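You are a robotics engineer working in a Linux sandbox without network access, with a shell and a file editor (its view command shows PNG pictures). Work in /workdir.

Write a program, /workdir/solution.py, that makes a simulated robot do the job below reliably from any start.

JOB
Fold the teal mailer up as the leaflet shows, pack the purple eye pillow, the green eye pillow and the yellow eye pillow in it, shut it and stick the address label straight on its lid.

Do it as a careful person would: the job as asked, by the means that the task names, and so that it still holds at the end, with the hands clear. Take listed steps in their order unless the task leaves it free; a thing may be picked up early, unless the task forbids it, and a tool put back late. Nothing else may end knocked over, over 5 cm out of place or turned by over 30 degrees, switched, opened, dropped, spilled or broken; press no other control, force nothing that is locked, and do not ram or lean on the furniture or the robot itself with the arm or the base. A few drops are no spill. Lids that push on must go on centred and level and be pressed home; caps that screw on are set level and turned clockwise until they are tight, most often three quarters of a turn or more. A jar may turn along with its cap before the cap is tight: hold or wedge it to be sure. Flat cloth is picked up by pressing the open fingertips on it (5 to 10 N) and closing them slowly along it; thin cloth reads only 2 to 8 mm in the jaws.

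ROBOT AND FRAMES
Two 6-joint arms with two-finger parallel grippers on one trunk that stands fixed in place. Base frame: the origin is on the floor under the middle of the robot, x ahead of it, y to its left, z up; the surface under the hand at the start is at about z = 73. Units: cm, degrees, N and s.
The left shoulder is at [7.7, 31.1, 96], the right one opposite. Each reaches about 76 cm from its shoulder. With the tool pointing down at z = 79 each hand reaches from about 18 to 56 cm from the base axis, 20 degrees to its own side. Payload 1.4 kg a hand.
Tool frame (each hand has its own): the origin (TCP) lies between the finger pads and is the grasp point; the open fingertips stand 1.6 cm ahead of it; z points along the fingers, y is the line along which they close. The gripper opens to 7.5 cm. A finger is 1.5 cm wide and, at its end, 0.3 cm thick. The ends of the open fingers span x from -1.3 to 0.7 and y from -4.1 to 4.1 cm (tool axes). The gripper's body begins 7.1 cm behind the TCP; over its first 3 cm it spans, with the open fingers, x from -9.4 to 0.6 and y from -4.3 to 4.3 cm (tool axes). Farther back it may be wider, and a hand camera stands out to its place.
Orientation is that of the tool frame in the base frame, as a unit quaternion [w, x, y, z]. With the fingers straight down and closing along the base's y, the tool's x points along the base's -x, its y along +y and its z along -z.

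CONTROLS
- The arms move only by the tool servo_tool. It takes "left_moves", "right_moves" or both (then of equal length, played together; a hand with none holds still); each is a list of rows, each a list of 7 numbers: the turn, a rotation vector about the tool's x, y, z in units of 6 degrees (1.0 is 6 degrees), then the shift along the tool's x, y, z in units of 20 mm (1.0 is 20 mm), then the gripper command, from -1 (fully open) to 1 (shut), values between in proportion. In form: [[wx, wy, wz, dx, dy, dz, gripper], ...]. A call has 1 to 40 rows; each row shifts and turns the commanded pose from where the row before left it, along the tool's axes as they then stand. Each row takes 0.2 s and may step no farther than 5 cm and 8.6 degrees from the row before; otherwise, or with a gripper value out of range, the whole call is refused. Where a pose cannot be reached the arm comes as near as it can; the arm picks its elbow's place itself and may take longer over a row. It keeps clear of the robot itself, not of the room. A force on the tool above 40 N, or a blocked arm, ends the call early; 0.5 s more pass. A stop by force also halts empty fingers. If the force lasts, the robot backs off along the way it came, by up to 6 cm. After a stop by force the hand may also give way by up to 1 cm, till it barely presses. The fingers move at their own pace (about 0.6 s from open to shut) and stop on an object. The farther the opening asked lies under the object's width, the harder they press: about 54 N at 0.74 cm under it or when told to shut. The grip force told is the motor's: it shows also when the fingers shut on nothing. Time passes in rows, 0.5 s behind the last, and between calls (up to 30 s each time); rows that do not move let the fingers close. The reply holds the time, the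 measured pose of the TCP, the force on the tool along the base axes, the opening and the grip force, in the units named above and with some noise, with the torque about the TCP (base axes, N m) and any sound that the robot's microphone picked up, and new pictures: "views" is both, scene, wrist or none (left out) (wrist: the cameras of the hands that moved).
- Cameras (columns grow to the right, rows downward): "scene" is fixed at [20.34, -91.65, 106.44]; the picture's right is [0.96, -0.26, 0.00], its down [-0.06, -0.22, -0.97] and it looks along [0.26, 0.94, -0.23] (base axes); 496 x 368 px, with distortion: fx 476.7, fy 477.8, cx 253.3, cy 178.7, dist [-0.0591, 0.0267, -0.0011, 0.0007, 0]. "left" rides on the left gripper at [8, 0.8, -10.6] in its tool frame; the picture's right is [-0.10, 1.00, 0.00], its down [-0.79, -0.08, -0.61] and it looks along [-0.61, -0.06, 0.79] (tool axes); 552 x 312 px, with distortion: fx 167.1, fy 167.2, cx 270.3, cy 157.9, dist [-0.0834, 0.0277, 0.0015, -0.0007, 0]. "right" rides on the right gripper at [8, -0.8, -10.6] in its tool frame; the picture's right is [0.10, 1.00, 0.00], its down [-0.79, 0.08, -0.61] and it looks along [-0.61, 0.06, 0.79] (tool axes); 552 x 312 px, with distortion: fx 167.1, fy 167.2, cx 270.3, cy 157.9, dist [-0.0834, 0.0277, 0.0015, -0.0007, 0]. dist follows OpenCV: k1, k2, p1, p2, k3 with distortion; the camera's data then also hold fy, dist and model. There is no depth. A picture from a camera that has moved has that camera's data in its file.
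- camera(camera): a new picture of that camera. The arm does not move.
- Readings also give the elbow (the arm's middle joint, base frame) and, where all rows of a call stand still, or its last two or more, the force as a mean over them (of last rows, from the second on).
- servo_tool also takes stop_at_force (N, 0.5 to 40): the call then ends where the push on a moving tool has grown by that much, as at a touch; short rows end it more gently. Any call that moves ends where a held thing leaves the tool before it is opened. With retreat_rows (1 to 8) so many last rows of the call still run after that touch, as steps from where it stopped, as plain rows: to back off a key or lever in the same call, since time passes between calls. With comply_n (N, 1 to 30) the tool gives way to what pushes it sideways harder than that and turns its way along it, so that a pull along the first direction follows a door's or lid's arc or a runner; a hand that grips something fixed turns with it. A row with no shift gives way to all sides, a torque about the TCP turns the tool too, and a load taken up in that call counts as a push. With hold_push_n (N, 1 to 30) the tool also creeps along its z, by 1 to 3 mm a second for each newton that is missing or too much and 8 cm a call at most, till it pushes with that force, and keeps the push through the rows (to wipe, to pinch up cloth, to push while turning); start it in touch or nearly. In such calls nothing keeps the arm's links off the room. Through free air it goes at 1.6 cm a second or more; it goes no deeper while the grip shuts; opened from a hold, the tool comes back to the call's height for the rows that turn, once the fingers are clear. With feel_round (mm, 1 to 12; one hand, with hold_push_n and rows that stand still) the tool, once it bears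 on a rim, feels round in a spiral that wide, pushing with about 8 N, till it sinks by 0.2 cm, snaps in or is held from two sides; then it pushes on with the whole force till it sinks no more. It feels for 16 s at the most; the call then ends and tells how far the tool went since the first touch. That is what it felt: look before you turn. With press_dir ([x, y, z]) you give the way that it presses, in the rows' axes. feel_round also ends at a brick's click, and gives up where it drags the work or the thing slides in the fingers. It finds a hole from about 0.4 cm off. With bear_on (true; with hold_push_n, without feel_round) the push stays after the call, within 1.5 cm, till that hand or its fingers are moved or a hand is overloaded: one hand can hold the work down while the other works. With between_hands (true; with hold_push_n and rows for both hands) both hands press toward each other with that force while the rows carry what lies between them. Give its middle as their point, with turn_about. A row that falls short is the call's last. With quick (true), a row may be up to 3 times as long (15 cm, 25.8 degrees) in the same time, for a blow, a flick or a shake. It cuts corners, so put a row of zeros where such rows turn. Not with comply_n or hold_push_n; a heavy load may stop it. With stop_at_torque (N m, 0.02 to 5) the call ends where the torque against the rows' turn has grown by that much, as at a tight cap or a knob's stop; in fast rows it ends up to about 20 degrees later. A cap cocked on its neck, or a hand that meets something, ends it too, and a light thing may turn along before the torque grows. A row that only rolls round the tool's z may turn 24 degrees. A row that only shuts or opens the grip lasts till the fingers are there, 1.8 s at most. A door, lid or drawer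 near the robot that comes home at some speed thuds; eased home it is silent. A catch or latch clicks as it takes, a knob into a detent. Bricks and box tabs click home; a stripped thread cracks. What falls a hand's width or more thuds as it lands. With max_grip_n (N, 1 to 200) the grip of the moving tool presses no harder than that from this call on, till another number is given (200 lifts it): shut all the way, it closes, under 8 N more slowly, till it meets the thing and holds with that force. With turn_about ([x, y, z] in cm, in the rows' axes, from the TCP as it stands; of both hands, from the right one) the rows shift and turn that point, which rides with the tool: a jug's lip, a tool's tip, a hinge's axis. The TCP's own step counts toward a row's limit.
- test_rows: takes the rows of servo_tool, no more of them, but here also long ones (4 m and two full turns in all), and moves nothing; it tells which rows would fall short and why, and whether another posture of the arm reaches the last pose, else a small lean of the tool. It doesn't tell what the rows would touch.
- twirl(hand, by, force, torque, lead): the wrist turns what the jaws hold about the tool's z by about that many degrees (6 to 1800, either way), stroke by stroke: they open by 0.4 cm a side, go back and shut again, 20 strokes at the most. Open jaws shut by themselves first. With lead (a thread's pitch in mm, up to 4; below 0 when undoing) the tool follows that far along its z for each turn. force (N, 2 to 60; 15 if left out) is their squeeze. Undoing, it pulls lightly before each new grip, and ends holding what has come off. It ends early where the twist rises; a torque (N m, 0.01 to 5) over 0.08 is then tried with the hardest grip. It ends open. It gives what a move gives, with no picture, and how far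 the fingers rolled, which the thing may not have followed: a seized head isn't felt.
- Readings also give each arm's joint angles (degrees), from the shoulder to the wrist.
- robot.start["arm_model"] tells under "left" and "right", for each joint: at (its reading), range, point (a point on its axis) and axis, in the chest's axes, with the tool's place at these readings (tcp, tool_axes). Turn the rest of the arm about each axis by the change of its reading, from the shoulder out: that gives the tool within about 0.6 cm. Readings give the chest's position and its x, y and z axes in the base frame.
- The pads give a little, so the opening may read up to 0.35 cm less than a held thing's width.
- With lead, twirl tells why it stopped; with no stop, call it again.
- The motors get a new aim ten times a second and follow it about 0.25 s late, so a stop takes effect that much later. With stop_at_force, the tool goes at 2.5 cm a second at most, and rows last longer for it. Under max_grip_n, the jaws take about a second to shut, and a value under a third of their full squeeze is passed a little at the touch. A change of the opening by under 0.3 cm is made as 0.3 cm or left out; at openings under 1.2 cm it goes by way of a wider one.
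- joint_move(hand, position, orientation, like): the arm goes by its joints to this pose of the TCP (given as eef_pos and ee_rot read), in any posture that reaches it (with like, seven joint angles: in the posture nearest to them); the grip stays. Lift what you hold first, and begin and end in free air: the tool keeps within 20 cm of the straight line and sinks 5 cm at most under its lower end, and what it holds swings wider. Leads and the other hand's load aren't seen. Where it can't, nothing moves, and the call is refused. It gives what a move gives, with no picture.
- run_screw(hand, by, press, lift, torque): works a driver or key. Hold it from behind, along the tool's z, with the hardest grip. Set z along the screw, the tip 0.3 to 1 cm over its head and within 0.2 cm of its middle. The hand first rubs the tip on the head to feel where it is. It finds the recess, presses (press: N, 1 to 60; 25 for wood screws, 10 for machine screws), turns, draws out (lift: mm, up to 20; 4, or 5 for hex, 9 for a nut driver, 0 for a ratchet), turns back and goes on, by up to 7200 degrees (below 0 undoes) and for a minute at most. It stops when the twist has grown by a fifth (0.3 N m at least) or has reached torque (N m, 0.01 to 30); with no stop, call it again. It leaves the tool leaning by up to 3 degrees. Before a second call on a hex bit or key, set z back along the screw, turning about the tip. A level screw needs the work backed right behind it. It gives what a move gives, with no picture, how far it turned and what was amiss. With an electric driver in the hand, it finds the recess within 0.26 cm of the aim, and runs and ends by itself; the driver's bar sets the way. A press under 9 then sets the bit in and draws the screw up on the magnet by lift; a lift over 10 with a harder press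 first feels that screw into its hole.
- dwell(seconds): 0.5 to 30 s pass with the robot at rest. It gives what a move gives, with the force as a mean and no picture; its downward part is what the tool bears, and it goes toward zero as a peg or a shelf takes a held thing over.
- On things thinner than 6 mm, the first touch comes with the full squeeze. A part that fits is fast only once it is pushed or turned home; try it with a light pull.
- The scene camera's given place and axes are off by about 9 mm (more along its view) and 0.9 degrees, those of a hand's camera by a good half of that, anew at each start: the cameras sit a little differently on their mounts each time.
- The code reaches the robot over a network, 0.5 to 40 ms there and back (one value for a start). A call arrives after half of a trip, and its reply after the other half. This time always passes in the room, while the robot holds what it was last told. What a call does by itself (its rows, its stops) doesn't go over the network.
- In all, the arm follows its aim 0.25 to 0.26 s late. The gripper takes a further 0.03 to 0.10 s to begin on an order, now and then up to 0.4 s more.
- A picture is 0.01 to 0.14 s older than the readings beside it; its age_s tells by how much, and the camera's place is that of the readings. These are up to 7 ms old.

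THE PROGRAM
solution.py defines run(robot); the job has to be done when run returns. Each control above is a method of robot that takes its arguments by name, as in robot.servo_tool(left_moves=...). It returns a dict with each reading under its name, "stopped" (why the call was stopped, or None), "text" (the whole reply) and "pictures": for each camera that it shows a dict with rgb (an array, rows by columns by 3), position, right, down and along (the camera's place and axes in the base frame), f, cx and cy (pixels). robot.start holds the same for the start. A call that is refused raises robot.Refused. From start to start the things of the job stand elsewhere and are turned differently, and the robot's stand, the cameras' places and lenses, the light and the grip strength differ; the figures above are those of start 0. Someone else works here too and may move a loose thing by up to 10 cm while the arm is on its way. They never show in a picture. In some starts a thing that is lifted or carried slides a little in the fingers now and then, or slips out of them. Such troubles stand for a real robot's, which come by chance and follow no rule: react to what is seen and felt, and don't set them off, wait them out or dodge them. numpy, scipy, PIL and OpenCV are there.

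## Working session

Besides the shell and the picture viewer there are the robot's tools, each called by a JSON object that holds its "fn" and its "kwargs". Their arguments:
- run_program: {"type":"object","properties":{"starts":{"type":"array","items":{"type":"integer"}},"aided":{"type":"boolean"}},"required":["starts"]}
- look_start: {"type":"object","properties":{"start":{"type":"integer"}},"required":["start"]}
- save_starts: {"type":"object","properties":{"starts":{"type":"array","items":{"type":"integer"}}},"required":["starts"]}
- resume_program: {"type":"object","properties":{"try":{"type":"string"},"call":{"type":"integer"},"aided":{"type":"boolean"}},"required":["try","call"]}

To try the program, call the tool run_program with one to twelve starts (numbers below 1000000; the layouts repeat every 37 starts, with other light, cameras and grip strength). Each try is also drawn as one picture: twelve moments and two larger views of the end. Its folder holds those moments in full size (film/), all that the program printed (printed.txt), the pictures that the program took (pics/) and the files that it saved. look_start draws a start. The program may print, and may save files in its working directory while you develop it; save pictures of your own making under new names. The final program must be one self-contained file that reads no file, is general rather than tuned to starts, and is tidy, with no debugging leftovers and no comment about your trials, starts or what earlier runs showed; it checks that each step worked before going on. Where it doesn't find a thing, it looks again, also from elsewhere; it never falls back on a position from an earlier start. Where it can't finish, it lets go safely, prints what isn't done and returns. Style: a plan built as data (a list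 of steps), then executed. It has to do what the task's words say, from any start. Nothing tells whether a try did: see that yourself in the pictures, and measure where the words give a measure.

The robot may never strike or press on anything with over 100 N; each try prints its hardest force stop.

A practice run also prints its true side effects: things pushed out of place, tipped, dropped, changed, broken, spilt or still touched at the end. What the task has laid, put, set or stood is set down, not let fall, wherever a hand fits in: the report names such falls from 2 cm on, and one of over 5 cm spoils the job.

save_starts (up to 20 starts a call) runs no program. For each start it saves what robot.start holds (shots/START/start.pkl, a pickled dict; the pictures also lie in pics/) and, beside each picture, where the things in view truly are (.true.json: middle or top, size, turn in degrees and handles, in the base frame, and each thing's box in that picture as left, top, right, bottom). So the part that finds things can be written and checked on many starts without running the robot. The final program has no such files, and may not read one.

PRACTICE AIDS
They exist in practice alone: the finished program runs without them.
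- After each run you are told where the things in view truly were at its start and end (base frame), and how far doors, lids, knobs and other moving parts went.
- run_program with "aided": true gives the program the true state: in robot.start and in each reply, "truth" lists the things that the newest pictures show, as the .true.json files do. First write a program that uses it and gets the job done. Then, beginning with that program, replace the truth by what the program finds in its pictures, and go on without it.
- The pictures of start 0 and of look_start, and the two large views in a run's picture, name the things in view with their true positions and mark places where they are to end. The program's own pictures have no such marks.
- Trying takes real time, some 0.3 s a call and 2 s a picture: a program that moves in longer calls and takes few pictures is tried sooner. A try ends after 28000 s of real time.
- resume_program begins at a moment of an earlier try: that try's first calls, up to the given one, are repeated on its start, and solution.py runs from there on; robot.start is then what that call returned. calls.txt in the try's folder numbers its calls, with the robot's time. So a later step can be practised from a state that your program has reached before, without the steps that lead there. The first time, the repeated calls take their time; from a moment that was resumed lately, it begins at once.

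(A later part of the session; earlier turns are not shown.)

View /workdir/v/a.png

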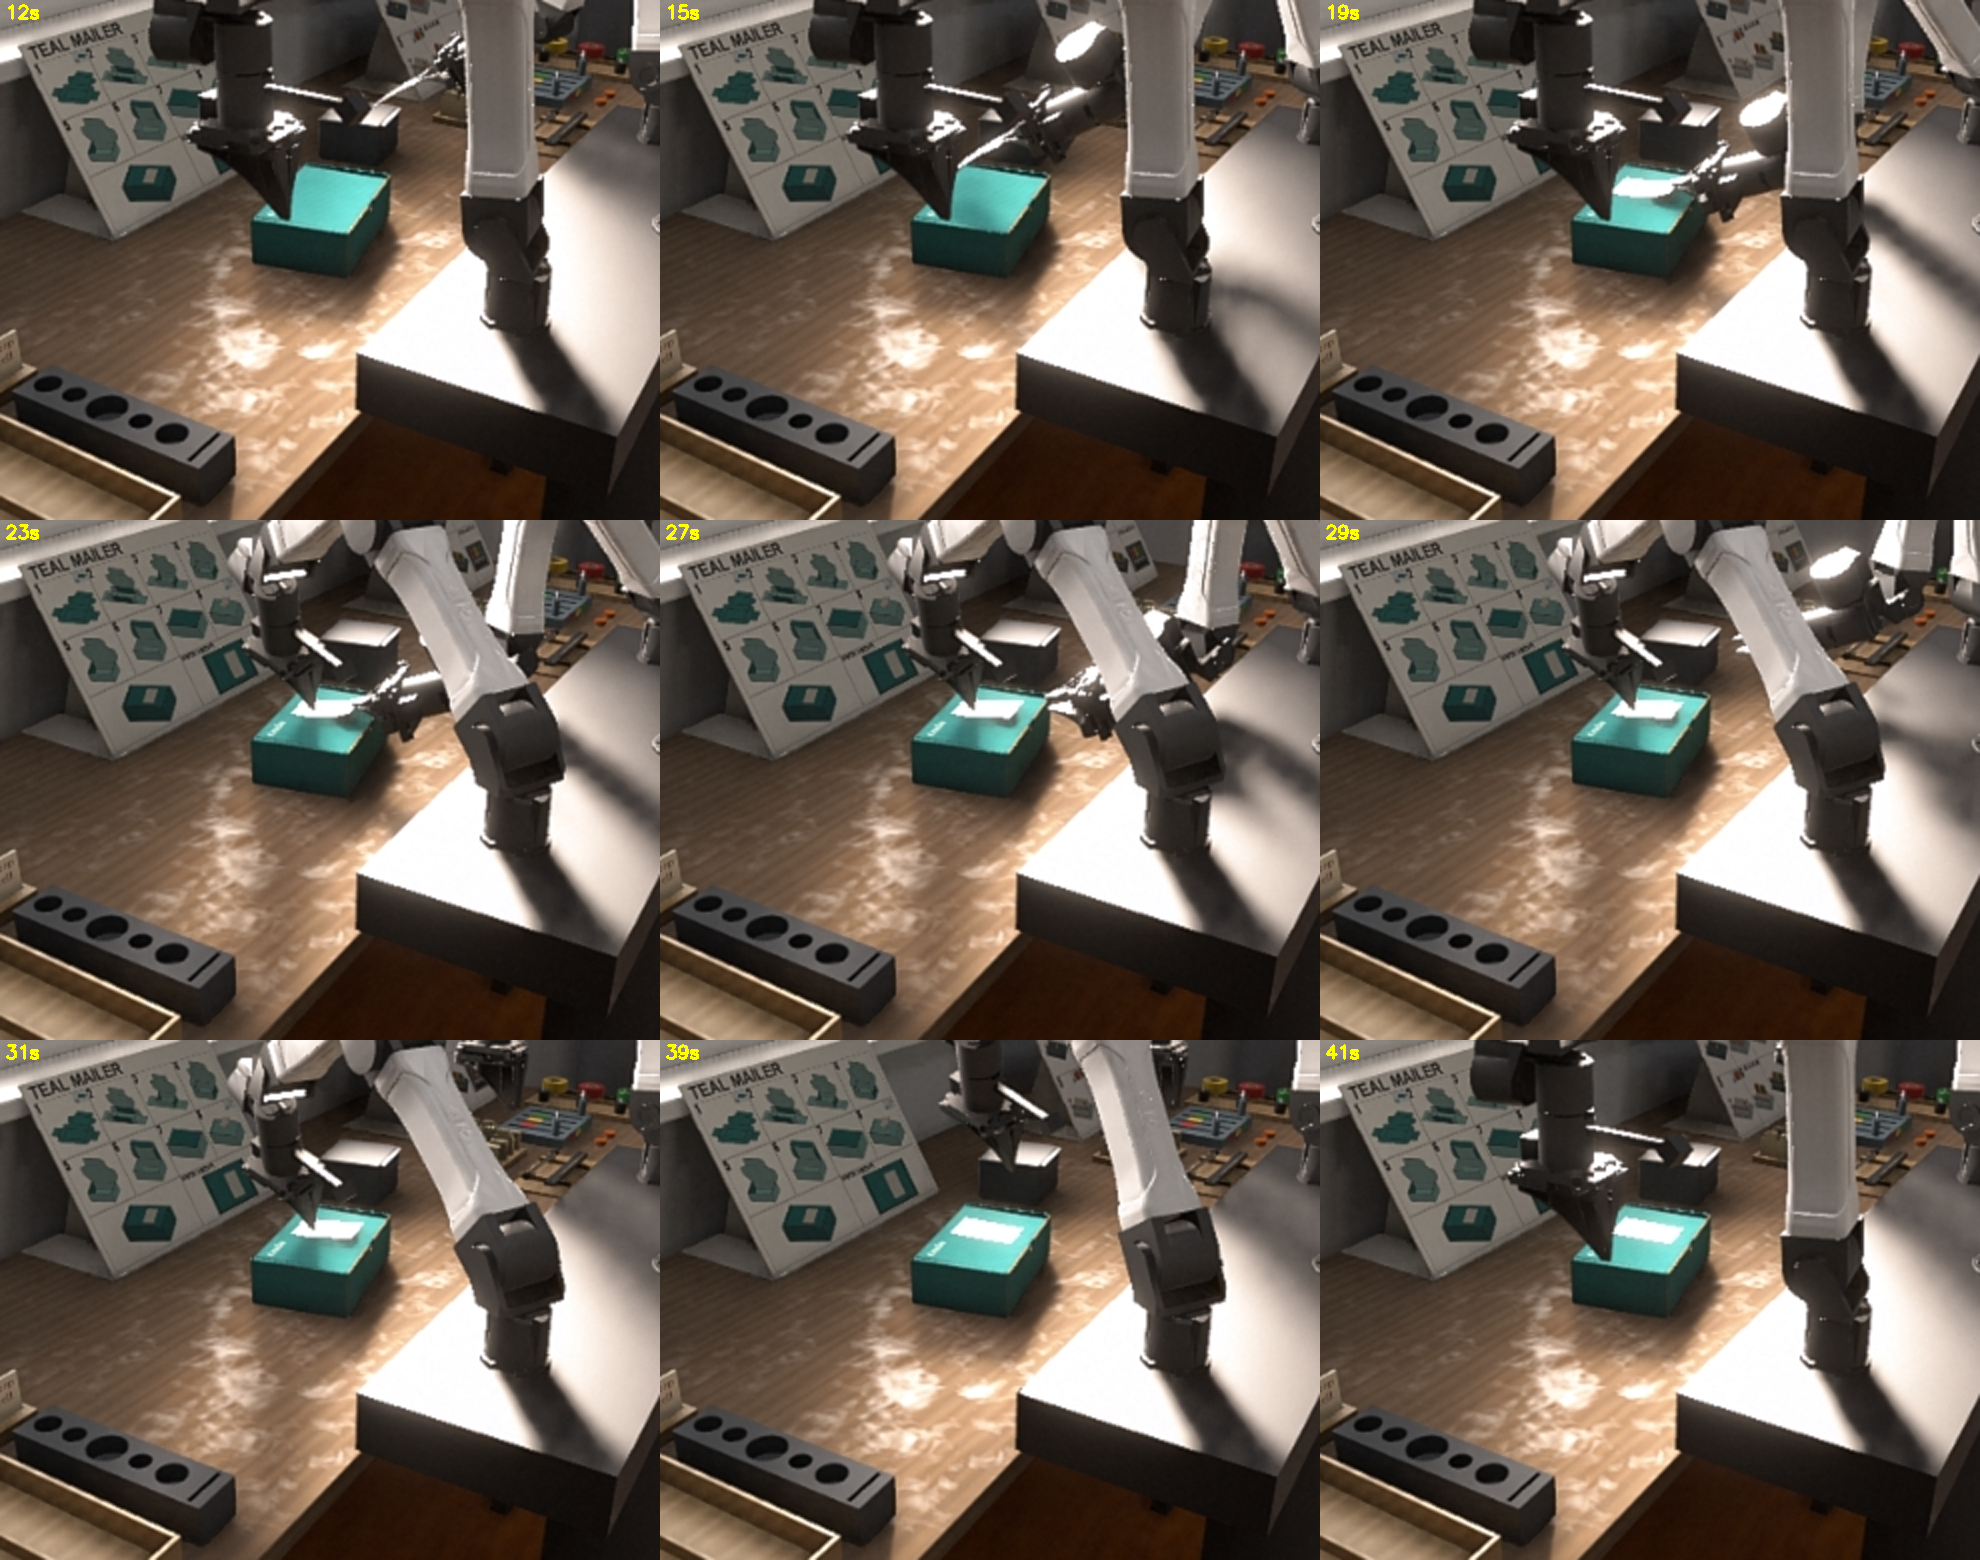

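```bash
cd /workdir; sed -n 1,75p src/4_sight.py; grep -n "def \|^class " src/4_sight.py src/5_eyes.py src/3_card.py src/1_geometry.py; sed -n '/^class Way/,$p' src/1_geometry.py
```

```text
# ---------------------------------------------------------------- seeing the mailer

def sample(image, pixels):
    x, y = np.float32(np.moveaxis(pixels, -1, 0))
    return cv2.remap(image, x, y, cv2.INTER_LINEAR, borderMode=cv2.BORDER_REPLICATE)


def tealness(rgb):
    return (np.minimum(rgb[..., 1], 1.15 * rgb[..., 2]) - rgb[..., 0]) / (rgb.mean(-1) + 15)


def pose_spread(shift, turn):
    return np.diag(np.repeat([shift, turn], 3) ** 2.)


class View:
    """A picture, its camera's pose, the covariance of that pose and the balls of the robot that may hide things."""

    def __init__(self, picture, p, R, covariance, balls):
        self.rgb = cv2.GaussianBlur(np.float32(picture['rgb']), (0, 0), .5)
        self.focus, self.middle = vec(picture['f'], picture['fy']), vec(picture['cx'], picture['cy'])
        self.distortion, self.size = vec(*picture['dist']), vec(*self.rgb.shape[1::-1])
        self.p, self.R, self.covariance, self.balls = p, R, covariance, balls
        self.coarse = None

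    def moved(self, error):
        view = copy.copy(self)
        view.p, view.R = self.p + error[:3], from_rotvec(np.radians(error[3:])) @ self.R
        view.coarse = None
        return view

    def project(self, points):
        X = (points - self.p) @ self.R
        x, y = np.moveaxis(X[..., :2] / np.maximum(X[..., 2:], .01), -1, 0)
        r, (k1, k2, p1, p2, k3) = np.minimum(x * x + y * y, 6), self.distortion
        scale = 1 + r * (k1 + r * (k2 + r * k3))
        return np.stack([x * scale + 2 * p1 * x * y + p2 * (r + 2 * x * x),
                         y * scale + p1 * (r + 2 * y * y) + 2 * p2 * x * y], -1) * self.focus + self.middle

    def rays(self, pixels):
        plane = (np.reshape(pixels, (-1, 1, 2)) - self.middle) / self.focus
        plane = cv2.undistortPointsIter(plane, np.eye(3), self.distortion, None, None, (3, 40, 1e-9))[:, 0]
        return unit(np.c_[plane, np.ones(len(plane))]) @ self.R.T

    def hidden(self, rays, distance):
        """Whether the robot stands in these rays before that distance."""
        centres, radii, distance = self.balls[0] - self.p, self.balls[1] + .4, np.reshape(distance, (-1, 1))
        along = rays @ centres.T
        near = (along > 0) & (norm(centres) ** 2 - along ** 2 < radii ** 2) & (norm(centres) > radii + 2.5)
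        at_shelf = self.p + rays * np.maximum((83.4 - self.p[2]) / np.minimum(rays[:, 2:], -1e-3), 0)
        return (near & (along - radii < distance)).any(1) | (at_shelf[:, 0] < 17.5) & (abs(at_shelf[:, 1]) < 42)

    def shows(self, points):
        pixels = self.project(points)
        inside = ((pixels > 4) & (pixels < self.size - 5)).all(-1) & ((points - self.p) @ self.R[:, 2] > 4)
        inside[inside] = ~self.hidden(unit(points[inside] - self.p), norm(points[inside] - self.p))
        return inside

    def evidence(self):
        """A coarse fan of rays, each with +1 if it shows teal, -1 if it shows something else, 0 if unknown."""
        if self.coarse is None:
            step = 3 if self.focus[0] > 250 else 4
            pixels = np.mgrid[2:self.size[0] - 2:step, 2:self.size[1] - 2:step].transpose(1, 2, 0)
            rgb, rays = sample(self.rgb, pixels).reshape(-1, 3), self.rays(pixels)
            vote = np.clip((tealness(rgb) - .14) / .12, -1, 1)
            vote[(rgb.min(1) > 235) | (rgb.max(1) < 14) | self.hidden(rays, 999) & (vote < .99)] = 0
            self.coarse = rays[vote != 0], vote[vote != 0]
        return self.coarse


def pierced(corners, eye, rays):
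    """For each ray from the eye, which of the panels it passes through."""
    spokes = corners - eye
    fences = np.cross(spokes, np.roll(spokes, -1, 1))
    fences *= np.sign((fences.sum(1) * spokes.mean(1)).sum(-1))[:, None, None]
src/4_sight.py:3:def sample(image, pixels):
src/4_sight.py:8:def tealness(rgb):
src/4_sight.py:12:def pose_spread(shift, turn):
src/4_sight.py:16:class View:
src/4_sight.py:19:    def __init__(self, picture, p, R, covariance, balls):
src/4_sight.py:26:    def moved(self, error):
src/4_sight.py:32:    def project(self, points):
src/4_sight.py:40:    def rays(self, pixels):
src/4_sight.py:45:    def hidden(self, rays, distance):
src/4_sight.py:53:    def shows(self, points):
src/4_sight.py:59:    def evidence(self):
src/4_sight.py:71:def pierced(corners, eye, rays):
src/4_sight.py:80:def depth(corners, normals, eye, rays):
src/4_sight.py:87:class Cover:
src/4_sight.py:90:    def __init__(self, views, around, radius):
src/4_sight.py:97:    def score(self, card):
src/4_sight.py:101:    def best_place(self, card, step):
src/4_sight.py:108:    def best_angle(self, card, name, low, high):
src/4_sight.py:115:def visible_edges(card, view):
src/4_sight.py:142:    def turning(about):
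src/4_sight.py:151:def find_edges(view, pixels, normals, backed, doubt):
src/4_sight.py:171:class Fit:
src/4_sight.py:174:    def __init__(self, card, views, spread):
src/4_sight.py:202:    def pose(self, card, views, x):
src/4_sight.py:207:    def observe(self, n, covariance):
src/4_sight.py:220:def card_spread(shift, turn, creases=(), others=.01):
src/4_sight.py:224:def track(cards, views, unsure):
src/4_sight.py:229:    def rebent(guess, more=0):
src/4_sight.py:237:    def quality(fit):
src/4_sight.py:251:def find_flat(views):
src/5_eyes.py:10:def given_pose(picture):
src/5_eyes.py:14:def pose_change(start, end):
src/5_eyes.py:18:class Shot:
src/5_eyes.py:21:    def __init__(self, driver, camera, picture):
src/5_eyes.py:26:class Eyes:
src/5_eyes.py:29:    def __init__(self, driver):
src/5_eyes.py:36:    def reset(self):
src/5_eyes.py:39:    def shoot(self, camera):
src/5_eyes.py:42:    def pose(self, shot, errors):
src/5_eyes.py:51:    def pose_to_card(self, shot, errors, card):
src/5_eyes.py:56:    def slopes(self, shot, pose):
src/5_eyes.py:63:    def view(self, shot, card=None):
src/5_eyes.py:77:    def measure(self, shot, card):
src/5_eyes.py:84:    def solve(self, measures, card, rounds):
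src/5_eyes.py:100:    def calibrate(self, shots, card):
src/3_card.py:3:def card_panels():
src/3_card.py:8:    def mirrored(half):
src/3_card.py:29:def outline_samples():
src/3_card.py:47:def panel_grid(outline):
src/3_card.py:53:def ancestors(name):
src/3_card.py:65:def crease(angle, length, rest=0):
src/3_card.py:70:class Card:
src/3_card.py:73:    def __init__(self, x, y, yaw):
src/3_card.py:77:    def copy(self, place=None, angles=()):
src/3_card.py:82:    def place(self):
src/3_card.py:85:    def axes(self):
src/3_card.py:88:    def towards(self, u, v, z=0):
src/3_card.py:91:    def at(self, u, v, z=0):
src/3_card.py:94:    def ori(self, tilt=0, lean=0, roll=0):
src/3_card.py:98:    def frames(self, angles=()):
src/3_card.py:106:    def on(self, name, u, v, w=0, angles=()):
src/3_card.py:110:    def corners(self):
src/3_card.py:114:    def cloud(self):
src/3_card.py:117:    def raised(self):
src/1_geometry.py:26:class Trouble(Exception):
src/1_geometry.py:32:def vec(*values):
src/1_geometry.py:36:def sind(a):
src/1_geometry.py:40:def cosd(a):
src/1_geometry.py:44:def norm(v):
src/1_geometry.py:48:def unit(v):
src/1_geometry.py:53:def wrap(a, period=360):
src/1_geometry.py:57:def ramp(x, *pairs):
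src/1_geometry.py:62:def from_rotvec(v):
src/1_geometry.py:66:def to_rotvec(R):
src/1_geometry.py:70:def rot(axis, degrees):
src/1_geometry.py:74:def flip(R):
src/1_geometry.py:78:def apply(R, v):
src/1_geometry.py:82:def frame(z, x=None, y=None):
src/1_geometry.py:89:def tip(y=0., x=-.3):
src/1_geometry.py:94:class Way:
src/1_geometry.py:97:    def __init__(self, p, R, o=None, at=ZERO, F=ZERO, T=ZERO, joint=False):
src/1_geometry.py:100:    def point(self, at=ZERO):
src/1_geometry.py:103:    def but(self, shift=ZERO, **changes):
src/1_geometry.py:108:    def slack(self, shift=ZERO, **changes):
src/1_geometry.py:111:    def turned(self, about, R):
src/1_geometry.py:115:class Block:
src/1_geometry.py:118:    def __init__(self, centre, yaw, size, room=1.):
src/1_geometry.py:122:    def distance(self, points):
class Way:
    """A waypoint: the tool point `at` is at p, with orientation R and opening o, exerting force F and torque T."""

    def __init__(self, p, R, o=None, at=ZERO, F=ZERO, T=ZERO, joint=False):
        self.p, self.R, self.o, self.at, self.F, self.T, self.joint = p, R, o, at, F, T, joint

    def point(self, at=ZERO):
        return self.p + self.R @ (at - self.at)

    def but(self, shift=ZERO, **changes):
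        way = copy.copy(self)
        way.__dict__.update({'p': self.p + shift, 'joint': False, **changes})
        return way

    def slack(self, shift=ZERO, **changes):
        return self.but(shift, **{'F': ZERO, 'T': ZERO, **changes})

    def turned(self, about, R):
        return self.but(p=about + R @ (self.p - about), R=R @ self.R)


class Block:
    """An obstacle, to be passed at a distance of `room`."""

    def __init__(self, centre, yaw, size, room=1.):
        self.centre, self.yaw, self.half, self.room = vec(*centre), yaw, vec(*size) / 2, room
        self.R = rot(EZ, yaw)

    def distance(self, points):
        d = np.abs((points - self.centre) @ self.R) - self.half
        return norm(np.maximum(d, 0)) + np.minimum(d.max(-1), 0)
```

```bash
cd /workdir; cat src/8a_survey.py; sed -n '/def shoot/,/def calib/p' src/5_eyes.py | head -60
```

```text
# ---------------------------------------------------------------- finding the things and making room

# Joint angles, alike for both arms, from which the hand cameras see the table in many different ways.
SURVEY = [(0, 21, 112, 69, 40, -85), (26, 42, 83, 15, 42, -79), (11, 19, 141, -41, 70, -100),
          (63, 19, 138, -35, 144, -43), (26, 4, 123, 54, 113, -95), (61, 49, 84, 74, 141, -70),
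          (9, 19, 143, -24, 36, 101), (62, 6, 102, 55, 111, 58), (33, 63, 36, 80, 51, 33), (-4, 46, 68, 82, 71, 38)]
UPRIGHT = {'front': 90, 'back': 90}
ROLLED = {h: {f'{h} {name}': 90 for name in ('outer', 'top', 'inner', 'front ear', 'back ear')} for h in HANDS}
TRAY = {**UPRIGHT, **ROLLED[LEFT], **ROLLED[RIGHT]}
# For each part of the work: its waypoints, the creases that are bent by then, and the x that suit it, best first.
PARTS = {'flat': (flat_work, {}, (37, 35.5, 34, 32.5)),
         'front': (front_work, {'back': 70}, (41, 42.5, 39.5)),
         RIGHT: (lambda card: side_work(card, RIGHT), UPRIGHT, (41, 39.5, 42.5)),
         LEFT: (lambda card: side_work(card, LEFT), {**UPRIGHT, **ROLLED[RIGHT]}, (41, 39.5, 42.5)),
         'pack': (pack_work, TRAY, (39.5, 41, 38)),
         'lid': (lid_work, TRAY, (48, 46.5, 45)),
         'shut': (shut_work, TRAY, (43.5, 45, 42))}


def balls_round(points, radius):
    return np.c_[points, np.full(len(points), radius)]


class Surveyor(Worker):
    """Finds the things and decides where each part of the work is done."""

    def survey(self):
        """Picture the flat card from many sides and calibrate the arms and cameras on it."""
        self.card, self.blocks = None, {'things': Block((45, 0, TABLE + 3), 0, (60, 140, 10), 0)}
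        self.home(*HANDS)
        shots = [self.eyes.shoot(camera) for camera in (SCENE, *HANDS)]
        for h in HANDS:
            for q in SURVEY:
                self.go(h, Way(*self.arm[h].true(vec(*q), np.zeros(len(ERROR_SPREAD)))))
                shots.append(self.eyes.shoot(h))
            self.home(h)
        shots += [self.eyes.shoot(camera) for camera in (*HANDS, SCENE)]
        self.eyes.reset()
        card = find_flat([self.eyes.view(shot) for shot in shots[-3:]])
        self.require(card, 'the mailer is not in sight')
        card, agree = self.eyes.calibrate(shots[::-1], card)
        counts = [sum(a for shot, a in zip(shots[::-1], agree) if shot.camera == h) for h in HANDS]
        self.require(min(sum(agree[:3]), sum(agree[-3:])) >= 2 and min(counts) >= 8, 'the pictures do not agree')
        self.find_things([self.eyes.view(shot) for shot in shots], card)

    def scan(self, h):
        """Views of the table on the side of a hand."""
        views = []
        for x, y, tilt, lean in ((30, 22, 0, 0), (34, 40, -15, 0), (46, 38, -35, -5), (46, 16, -35, 5)):
            self.go(h, Way(vec(x, SIDE[h] * y, 95), Card(0, 0, 0).ori(tilt, SIDE[h] * lean)))
            views += self.views(h)
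        return views

    def seek(self, name, views=()):
        """Find a pillow or the label anywhere on its side of the table, from other places if need be."""
        for _ in range(3):
            if views and name == 'label':
                found = find_label(views, vec(50, -36, TABLE + FEEDER[2]), 30)
            else:
                found = views and find_pillow(views, name, vec(44, 22, TABLE + PILLOW[2] / 2), 38)
            if found:
                return found
            views = self.scan(RIGHT if name == 'label' else LEFT)
        raise Trouble(f'the {name} {"" if name == "label" else "pillow "}is not in sight')

    def find_things(self, views, card):
        blocks = {name: self.seek(name, views) for name in (*COLOURS, 'label')}
        leftmost = max(blocks[colour].centre[1] for colour in COLOURS)
        reach = max(card.cloud()[:, 0].max() + 1, 65)
        blocks.update(feeder=feeder_under(blocks['label']), leaflet=Block((reach + 10.3, -2, 83), 0, (20, 44, 20), 0),
                      foam=find_foam(views) or Block((40, leftmost + 12, TABLE + 2), 0, FOAM))
        self.card, self.blocks = card, blocks

    def fixed(self):
        return {name: block for name, block in self.blocks.items() if name not in COLOURS}

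    def crowding(self, part, places):
        """How much room the card and the hands lack for a part of the work, with the card at each place."""
        work, angles, _ = PARTS[part]
        card, turns, shifts = Card(0, 0, 0).copy(angles=angles), rot(EZ, places[:, 2]), places[:, None] * (1, 1, 0)
        points = card.cloud()[::5] @ flip(turns) + shifts
        lack = sum(4 * np.maximum(1.5 - block.distance(points).min(1), 0) ** 2 for block in self.fixed().values())
        for h, ways in work(card).items():
            p = np.array([way.point() for way in ways]) @ flip(turns) + shifts
            R = turns[:, None] @ np.array([way.R for way in ways])
            Q = self.arm[h].solve(p.reshape(-1, 3), R.reshape(-1, 3, 3))
            room = clearance(self.arm[h].balls(Q, 2), blocks=self.fixed())
            room['table'] = np.minimum(Arm.margin(Q) - 4, (Q[:, 2] - 40) / 2) / 4
            lack = lack + (np.maximum(.5 - np.array(list(room.values())), 0) ** 2).sum(0).reshape(len(p), -1).sum(1)
        return lack

    def choose_sites(self):
        """The folding keeps to the right of the room that the pillows need."""
        last = None
        for part, (_, _, xs) in PARTS.items():
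            places = vec(*itertools.product(xs, range(-14, 15, 2), (0, -8, 8, -16)))
            x, y, yaw = places.T
            liked = min(self.blocks['foam'].centre[1] - 50, 1) if part not in ('pack', 'lid', 'shut') else 1
            cost = .03 * (x - xs[0]) ** 2 + .006 * (y - liked) ** 2 + .004 * yaw ** 2
            cost += .3 * (places != last).any(1) + (0 if last is None else .004 * (yaw - last[2]) ** 2)
            last = self.sites[part] = places[(self.crowding(part, places) + cost).argmin()]

    def needed_room(self):
        """Balls that fill what the card and the left hand will take up low over the table."""
        cards, balls = [self.card.copy((self.card.place() + self.sites['flat']) / 2)], []
        for part in ('flat', 'front', RIGHT, LEFT):
            work, angles, _ = PARTS[part]
            cards.append(Card(*self.sites[part]).copy(angles=angles))
            for way in work(cards[-1])[LEFT]:
                balls.append(np.column_stack(self.arm[LEFT].balls(self.arm[LEFT].joints(way), way.o)[:2]))
        balls = np.vstack(balls + [balls_round(card.cloud(), .8) for card in cards])
        return balls[balls[:, 2] - balls[:, 3] < TABLE + 4]

    def parking(self, colour, balls):
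        """Free places for a pillow, best first, each with the room that it leaves to the balls."""
        others = [block for name, block in self.blocks.items() if name != colour]
        points, spots = self.card.cloud(), []
        for x, y, yaw in itertools.product(np.arange(35, 57., 1.5), np.arange(14, 52., 2), (90, 0)):
            spot = Block((x + 2 * (yaw == 0), y, TABLE + PILLOW[2] / 2), yaw, PILLOW, 0)
            rim = spot.centre + vec(*itertools.product((-6, -3, 0, 3, 6), (-4.2, 0, 4.2), (0,))) @ spot.R.T
            if (min(block.distance(rim).min() for block in others) > .7 and spot.distance(points).min() > 1.5
                    and y < self.blocks['foam'].centre[1]):
                spots.append((min((spot.distance(balls[:, :3]) - balls[:, 3]).min(), 1.5), spot))
        return sorted(spots, key=lambda found: .06 * found[1].centre[0] + .2 * (found[1].yaw == 0) - found[0])

    def clear_pillows(self):
        """Lay aside the pillows that would be in the way."""
        balls = self.needed_room()
        for _ in range(2):
            for colour in sorted(COLOURS, key=lambda colour: self.blocks[colour].centre[0]):
                room = (self.blocks[colour].distance(balls[:, :3]) - balls[:, 3]).min()
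                spots = [spot for left, spot in self.parking(colour, balls) if left > room + 1] if room < 0 else []
                if spots:
                    self.transfer(colour, spots[:6], 55) or self.drag(colour)

    def pillow_grips(self, colour, spots, steepest):
        """How to grip a pillow and how to set it down at one of the spots; None if there is no room for that."""
        pillow, card = self.blocks.pop(colour), self.card.raised()

        def take(*grip):
            return [pillow_grip(pillow, *grip).but(z * EZ) for z in (0, 4)]

        def put(spot, *grip):
            return [pillow_grip(spot, *grip).but(z * EZ, o=6.3) for z in (0, 4)]

        found = None
        for tilt in (t for t in (0, -10, 10, -20, 20, -32, 32, -44, 44, -55, 55) if abs(t) <= steepest):
            grip, room = self.choose(LEFT, take, (0, 180), [tilt], [0], (0, 8, -8), (0, 14, -14), card=card)
            if room > 0:
                goal, room = self.choose(LEFT, put, spots, (180, 0), [tilt], [0], (0, -8, 8, -12, 12), card=card)
                if room > 0:
                    found = grip, put(*goal)[0].but(o=0), goal[0]
                    break
        self.blocks[colour] = pillow
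        return found

    def see_pillow(self, colour):
        """Look closely at a pillow; tells whether it still lies where it was thought to."""
        before = self.blocks[colour]
        now = find_pillow(self.views(LEFT), colour, before.centre, 15) or self.seek(colour)
        now.yaw = before.yaw + wrap(now.yaw - before.yaw, 180)
        self.blocks[colour] = Block(now.centre, now.yaw, PILLOW, 0)
        return norm(now.centre - before.centre) < 1.5 and abs(now.yaw - before.yaw) < 8

    def transfer(self, colour, spots, steepest):
        """Take a pillow to one of the spots; False if it cannot be gripped for that."""
        for _ in range(4):
            found = self.pillow_grips(colour, spots, steepest)
            if not found:
                return False
            grip, goal, spot = found
            self.go(LEFT, pillow_grip(self.blocks[colour], *grip).but(7 * EZ))
            if self.see_pillow(colour) and self.carry_pillow(colour, pillow_grip(self.blocks[colour], *grip), goal):
                self.blocks[colour] = spot
                return True
        raise Trouble(f'the {colour} pillow keeps getting away')

    def carry_pillow(self, colour, way, goal):
        """Tells whether the pillow stayed in the fingers until it was set down."""
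        def holds():
            return abs(self.gap(LEFT, 5.1) - 5.2) < .8

        self.move(LEFT, way.but(3 * EZ), way.but(.3 * EZ))
        self.driver.settle(LEFT, .25)
        self.move(LEFT, way, way.but(o=0), hold=6, grip=12)
        self.move(LEFT, way.but(4.5 * EZ, o=0), speed=12)
        pillow, walled = self.blocks.pop(colour), self.card.raised() is not None
        try:
            if holds():
                self.arm[LEFT].load = pillow_balls(pillow, way)
                self.go(LEFT, goal.but(vec(0, 0, TABLE + 9.5 - goal.p[2] if walled else 4.5)))
            arrived = holds()
            if arrived:
                self.move(LEFT, goal.but(1.5 * EZ), goal, speed=7)
                self.driver.settle(LEFT, .25)
                arrived = holds()
        finally:
            self.arm[LEFT].load, self.blocks[colour] = np.zeros((0, 5)), pillow
        self.move(LEFT, self.way[LEFT].but(o=6.3), hold=2)
        self.move(LEFT, self.way[LEFT].but(self.way[LEFT].R[:, 2] * (-8 if walled else -4)), grip=200)
        if not arrived:
            self.blocks[colour] = self.seek(colour)
        return arrived

    def drag(self, colour):
        """Draw a pillow that cannot be gripped where it lies towards the middle of the left arm's reach."""
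        def make(along, tilt, roll):
            pillow = self.blocks[colour]
            heading = np.degrees(np.arctan2(*(pillow.centre - self.arm[LEFT].base)[1::-1]))
            R = rot(EZ, heading) @ rot(EY, tilt) @ rot(EZ, roll) @ DOWN
            return [Way(pillow.centre + pillow.R @ vec(along, 0, PILLOW[2] / 2 + z), R, 0, tip()) for z in (4, .6)]

        goal = vec(42, self.blocks['foam'].centre[1] - 15, TABLE)
        nearer = np.sign((goal - self.blocks[colour].centre) @ self.blocks[colour].R[:, 0])
        grip, _ = self.choose(LEFT, make, (3 * nearer, 0), (0, -20, -35, -50, 20), (0, 30, -30))
        self.go(LEFT, make(*grip)[0])
        self.see_pillow(colour)
        way, towards = make(*grip)[1].but(-.6 * EZ), (goal - self.blocks[colour].centre) * (1, 1, 0)
        shift = unit(towards) * min(norm(towards), 9)
        self.move(LEFT, way.but(2 * EZ), way, way.but(F=-3 * EZ), way.but(shift, F=-3 * EZ), speed=5)
        self.lift(LEFT, 6 * EZ)
        self.blocks[colour].centre += shift
        self.see_pillow(colour)


    def shoot(self, camera):
        return Shot(self.driver, camera, self.driver.robot.camera(camera=camera)['pictures'][camera])

    def pose(self, shot, errors):
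        e = errors[UNKNOWNS[shot.camera]]
        if shot.camera == SCENE:
            (p, R), (offset, turn) = given_pose(shot.picture), (ZERO, np.eye(3))
        else:
            p, R = self.driver.arm[shot.camera].true(shot.stand[shot.camera][0], e[:-6])
            offset, turn = self.mount[shot.camera]
        return p + R @ (offset + e[-6:-3]), R @ from_rotvec(np.radians(e[-3:])) @ turn

    def pose_to_card(self, shot, errors, card):
        """The camera's pose with the card's own error moved over to it."""
        (p, R), back = self.pose(shot, errors), rot(EZ, -errors[2])
        return card.centre + back @ (p - card.centre - vec(*errors[:2], 0)), back @ R

    def slopes(self, shot, pose):
        """A pose that depends on the errors, and its derivatives."""
        now, H = pose(self.errors), np.zeros((6, len(PRIOR)))
        for i in np.r_[UNKNOWNS['card'], UNKNOWNS[shot.camera]]:
            H[:, i] = pose_change(now, pose(self.errors + .01 * np.eye(len(PRIOR))[i])) * 100
        return now, H

    def view(self, shot, card=None):
        """The shot with its camera's pose: in the base frame or, while calibrating, relative to the card."""
        now, H = self.slopes(shot, lambda e: self.pose_to_card(shot, e, card) if card else self.pose(shot, e))
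        balls = []
        for h, (q, opening) in shot.stand.items():
            balls.append(self.driver.arm[h].balls(q, opening)[:2])
            if h == shot.camera:
                p, R = self.driver.arm[h].true(q)
                centres = (balls[-1][0] - p) @ R - self.mount[h][0] - self.errors[UNKNOWNS[h]][-6:-3]
                balls[-1] = now[0] + centres @ self.mount[h][1] @ now[1].T, balls[-1][1]
        balls = [np.concatenate(column) for column in zip(*balls)]
        stretched = 1 if shot.camera == SCENE else ramp(shot.stand[shot.camera][0][2], 25, 12, 55, 1)
        return View(shot.picture, *now, H @ self.covariance @ H.T + stretched * WOBBLE[shot.camera], balls)

    def measure(self, shot, card):
        """Where a shot was taken from, going by the card's edges, and how much that tells; None if none are seen."""
        fit = Fit(card, [self.view(shot, card)], card_spread(.001, .001))
        told = fit.information[-6:, -6:]
        told = np.linalg.solve(np.eye(6) + told @ WOBBLE[shot.camera], told)
        return (shot, (fit.views[0].p, fit.views[0].R), told) if fit.matched > 25 and fit.share > .6 else None

    def solve(self, measures, card, rounds):
        """Update the errors from these measures; gives how far each of them is off, in squared spreads."""
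        for _ in range(rounds):
            told_all, pull, misses = np.diag(PRIOR ** -2), -self.errors / PRIOR ** 2, []
            for shot, seen, told in measures:
                now, H = self.slopes(shot, lambda e: self.pose_to_card(shot, e, card))
                miss = pose_change(now, seen)
                misses.append(miss @ told @ miss)
                weight = 1 / max(1, misses[-1] / 20) ** 2 if rounds > 1 else 1
                told_all, pull = told_all + weight * H.T @ told @ H, pull + weight * H.T @ told @ miss
            self.covariance = np.linalg.inv(told_all)
            self.errors = self.errors + self.covariance @ pull
        for h in HANDS:
            self.driver.recalibrate(h, self.errors[UNKNOWNS[h]][:-6])
        return vec(*misses)
```

```bash
cd /workdir; cat ed.py; head -30 src/1_geometry.py; cat dry2.py | head -80; cat dryall.sh
```

```text
def sub(p,*pairs):
    import glob
    p=glob.glob('/workdir/src/'+p+'*')[0] if '.' not in p else p; s=open(p).read()
    for a,b in zip(pairs[::2],pairs[1::2]):
        assert a in s,(p,a); s=s.replace(a,b)
    open(p,'w').write(s)
def between(p,a,b,new):
    import glob
    p=glob.glob('/workdir/src/'+p+'*')[0] if '.' not in p else p; s=open(p).read(); i=s.index(a); j=s.index(b,i+1) if b else len(s); open(p,'w').write(s[:i]+new+s[j:])
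"""Fold the teal mailer, pack the three eye pillows in it, shut it and label it.

The flat mailer first serves as a calibration pattern for the arms and cameras. From then on a hinged model of the
card is fitted to the pictures after each step. Lengths are in cm, angles in degrees and forces in N.
"""
import contextlib
import copy
import itertools
import re

import cv2
import numpy as np
from scipy.optimize import minimize
from scipy.spatial import cKDTree
from scipy.spatial.transform import Rotation

TABLE = 73.0
LEFT, RIGHT = HANDS = 'left', 'right'
SIDE = {LEFT: 1, RIGHT: -1}
OTHER = {LEFT: RIGHT, RIGHT: LEFT}
EX, EY, EZ = np.eye(3)
ZERO = np.zeros(3)
DOWN = np.diag([-1., 1, -1])


class Trouble(Exception):
    """A step did not work."""


# ---------------------------------------------------------------- geometry
"""Kinematic dry run over layouts."""
import dev; from dev import *; from dry import Mock; from world import world
class Dry(Job):
    extra=False; tag=''
    def survey(s):
        s.blocks={'things': Block((45, 0, TABLE + 3), 0, (60, 140, 10), 0)}; s.home(*HANDS); s.card,s.blocks=world(s.driver.robot.r.n); s.bad={}
        leg=s.driver.leg; s.driver.q=lambda h:s.driver.aim[h]
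        def watch(h,end,q_end,rows):
            q0=s.driver.aim[h]; out=leg(h,end,q_end,rows); arm=s.arm[h]; Q=np.array([arm.inverse(p,R) for p,R,o in out]); g=OTHER[h]
            room=clearance(arm.balls(Q if end.joint else q_end[None],end.o),s.arm[g].balls(s.driver.aim[g],s.way[g].o),None,{n:b for n,b in s.blocks.items() if n not in COLOURS or 'pack' not in s.tag and 'clear' not in s.tag})
            room={k:v.min()+{'table':1.1,'arm':1,'shelf':.5}.get(k,.7) for k,v in room.items()}; room['turn']=2-arm.miss(q_end,end)[1]
            room.update({'card-'+n:b.distance(s.card.cloud()).min() for n,b in s.blocks.items()})
            for k,v in room.items():
                if v<0: key=(s.tag,h[0],k); s.bad[key]=min(s.bad.get(key,0),round(v,1))
            return out
        s.driver.leg=watch
    def look(s,*h,aim=None): s.driver.robot.r.pics+=len(h)+1; return True
    def gap(s,h,e): return e
    def lower_lid(s): s.card.angle["lid"]=56; w=s.way[RIGHT]; s.move(RIGHT,w.turned(s.card.at(6.65,0,6.66),rot(s.card.towards(0,-1),26))); s.card.angle["lid"]=74
    def clicked(s,b): return True
    def see_pillow(s,c): return True
    def see_label(s): return True
    def transfer(s,c,spots,st):
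        p=s.blocks[c]; ok=super().transfer(c,spots,st)
        if ok and len(spots)>1: s.acts.append(f'{p.centre[:2].round().astype(int)}>{s.blocks[c].centre[:2].round().astype(int)}{s.blocks[c].yaw}')
        return ok
    def drag(s,c): s.acts.append('drag%s'%s.blocks[c].centre[:2].round().astype(int)); super().drag(c)
    def route(s,h,*a):
        v=super().route(h,*a)
        if prog.LAST[1]>.5 and hasattr(s,'bad'): s.bad[s.tag,h[0],'route']=-round(prog.LAST[1],1)
        return v
def dry(n):
    m=Mock(n); s=Dry(Proxy(m)); s.acts=[]; t=time.time()
    try:
        for name,steps,after in PLAN:
            for step,*args in steps+after: s.tag=' '.join([step]+[a[0] for a in args if isinstance(a,str)]); getattr(s,step)(*args)
    except Trouble as e: print('  TROUBLE',s.tag,e)
    return f'{n} {m.t:.0f}s {m.calls}c {m.pics}p {time.time()-t:.0f}cpu '+' '.join(s.acts)+' | '+'; '.join(f'{" ".join(k)} {v}' for k,v in s.bad.items())
if __name__=='__main__':
    os.makedirs('/tmp/mock',exist_ok=True); os.chdir('/tmp/mock')
    for n in sys.argv[1:]: print(dry(int(n)),flush=True)
export OMP_NUM_THREADS=1; cd /workdir
(python3 dry2.py $(seq 0 2 36) > /tmp/d0.txt &  python3 dry2.py $(seq 1 2 35) > /tmp/d1.txt; wait); cat /tmp/d0.txt /tmp/d1.txt | sed 's/take_label r label -0.7//; s/[0-9]*s [0-9]*c [0-9]*p [0-9]*cpu//' | grep -v '| *$' | cut -c1-300
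```

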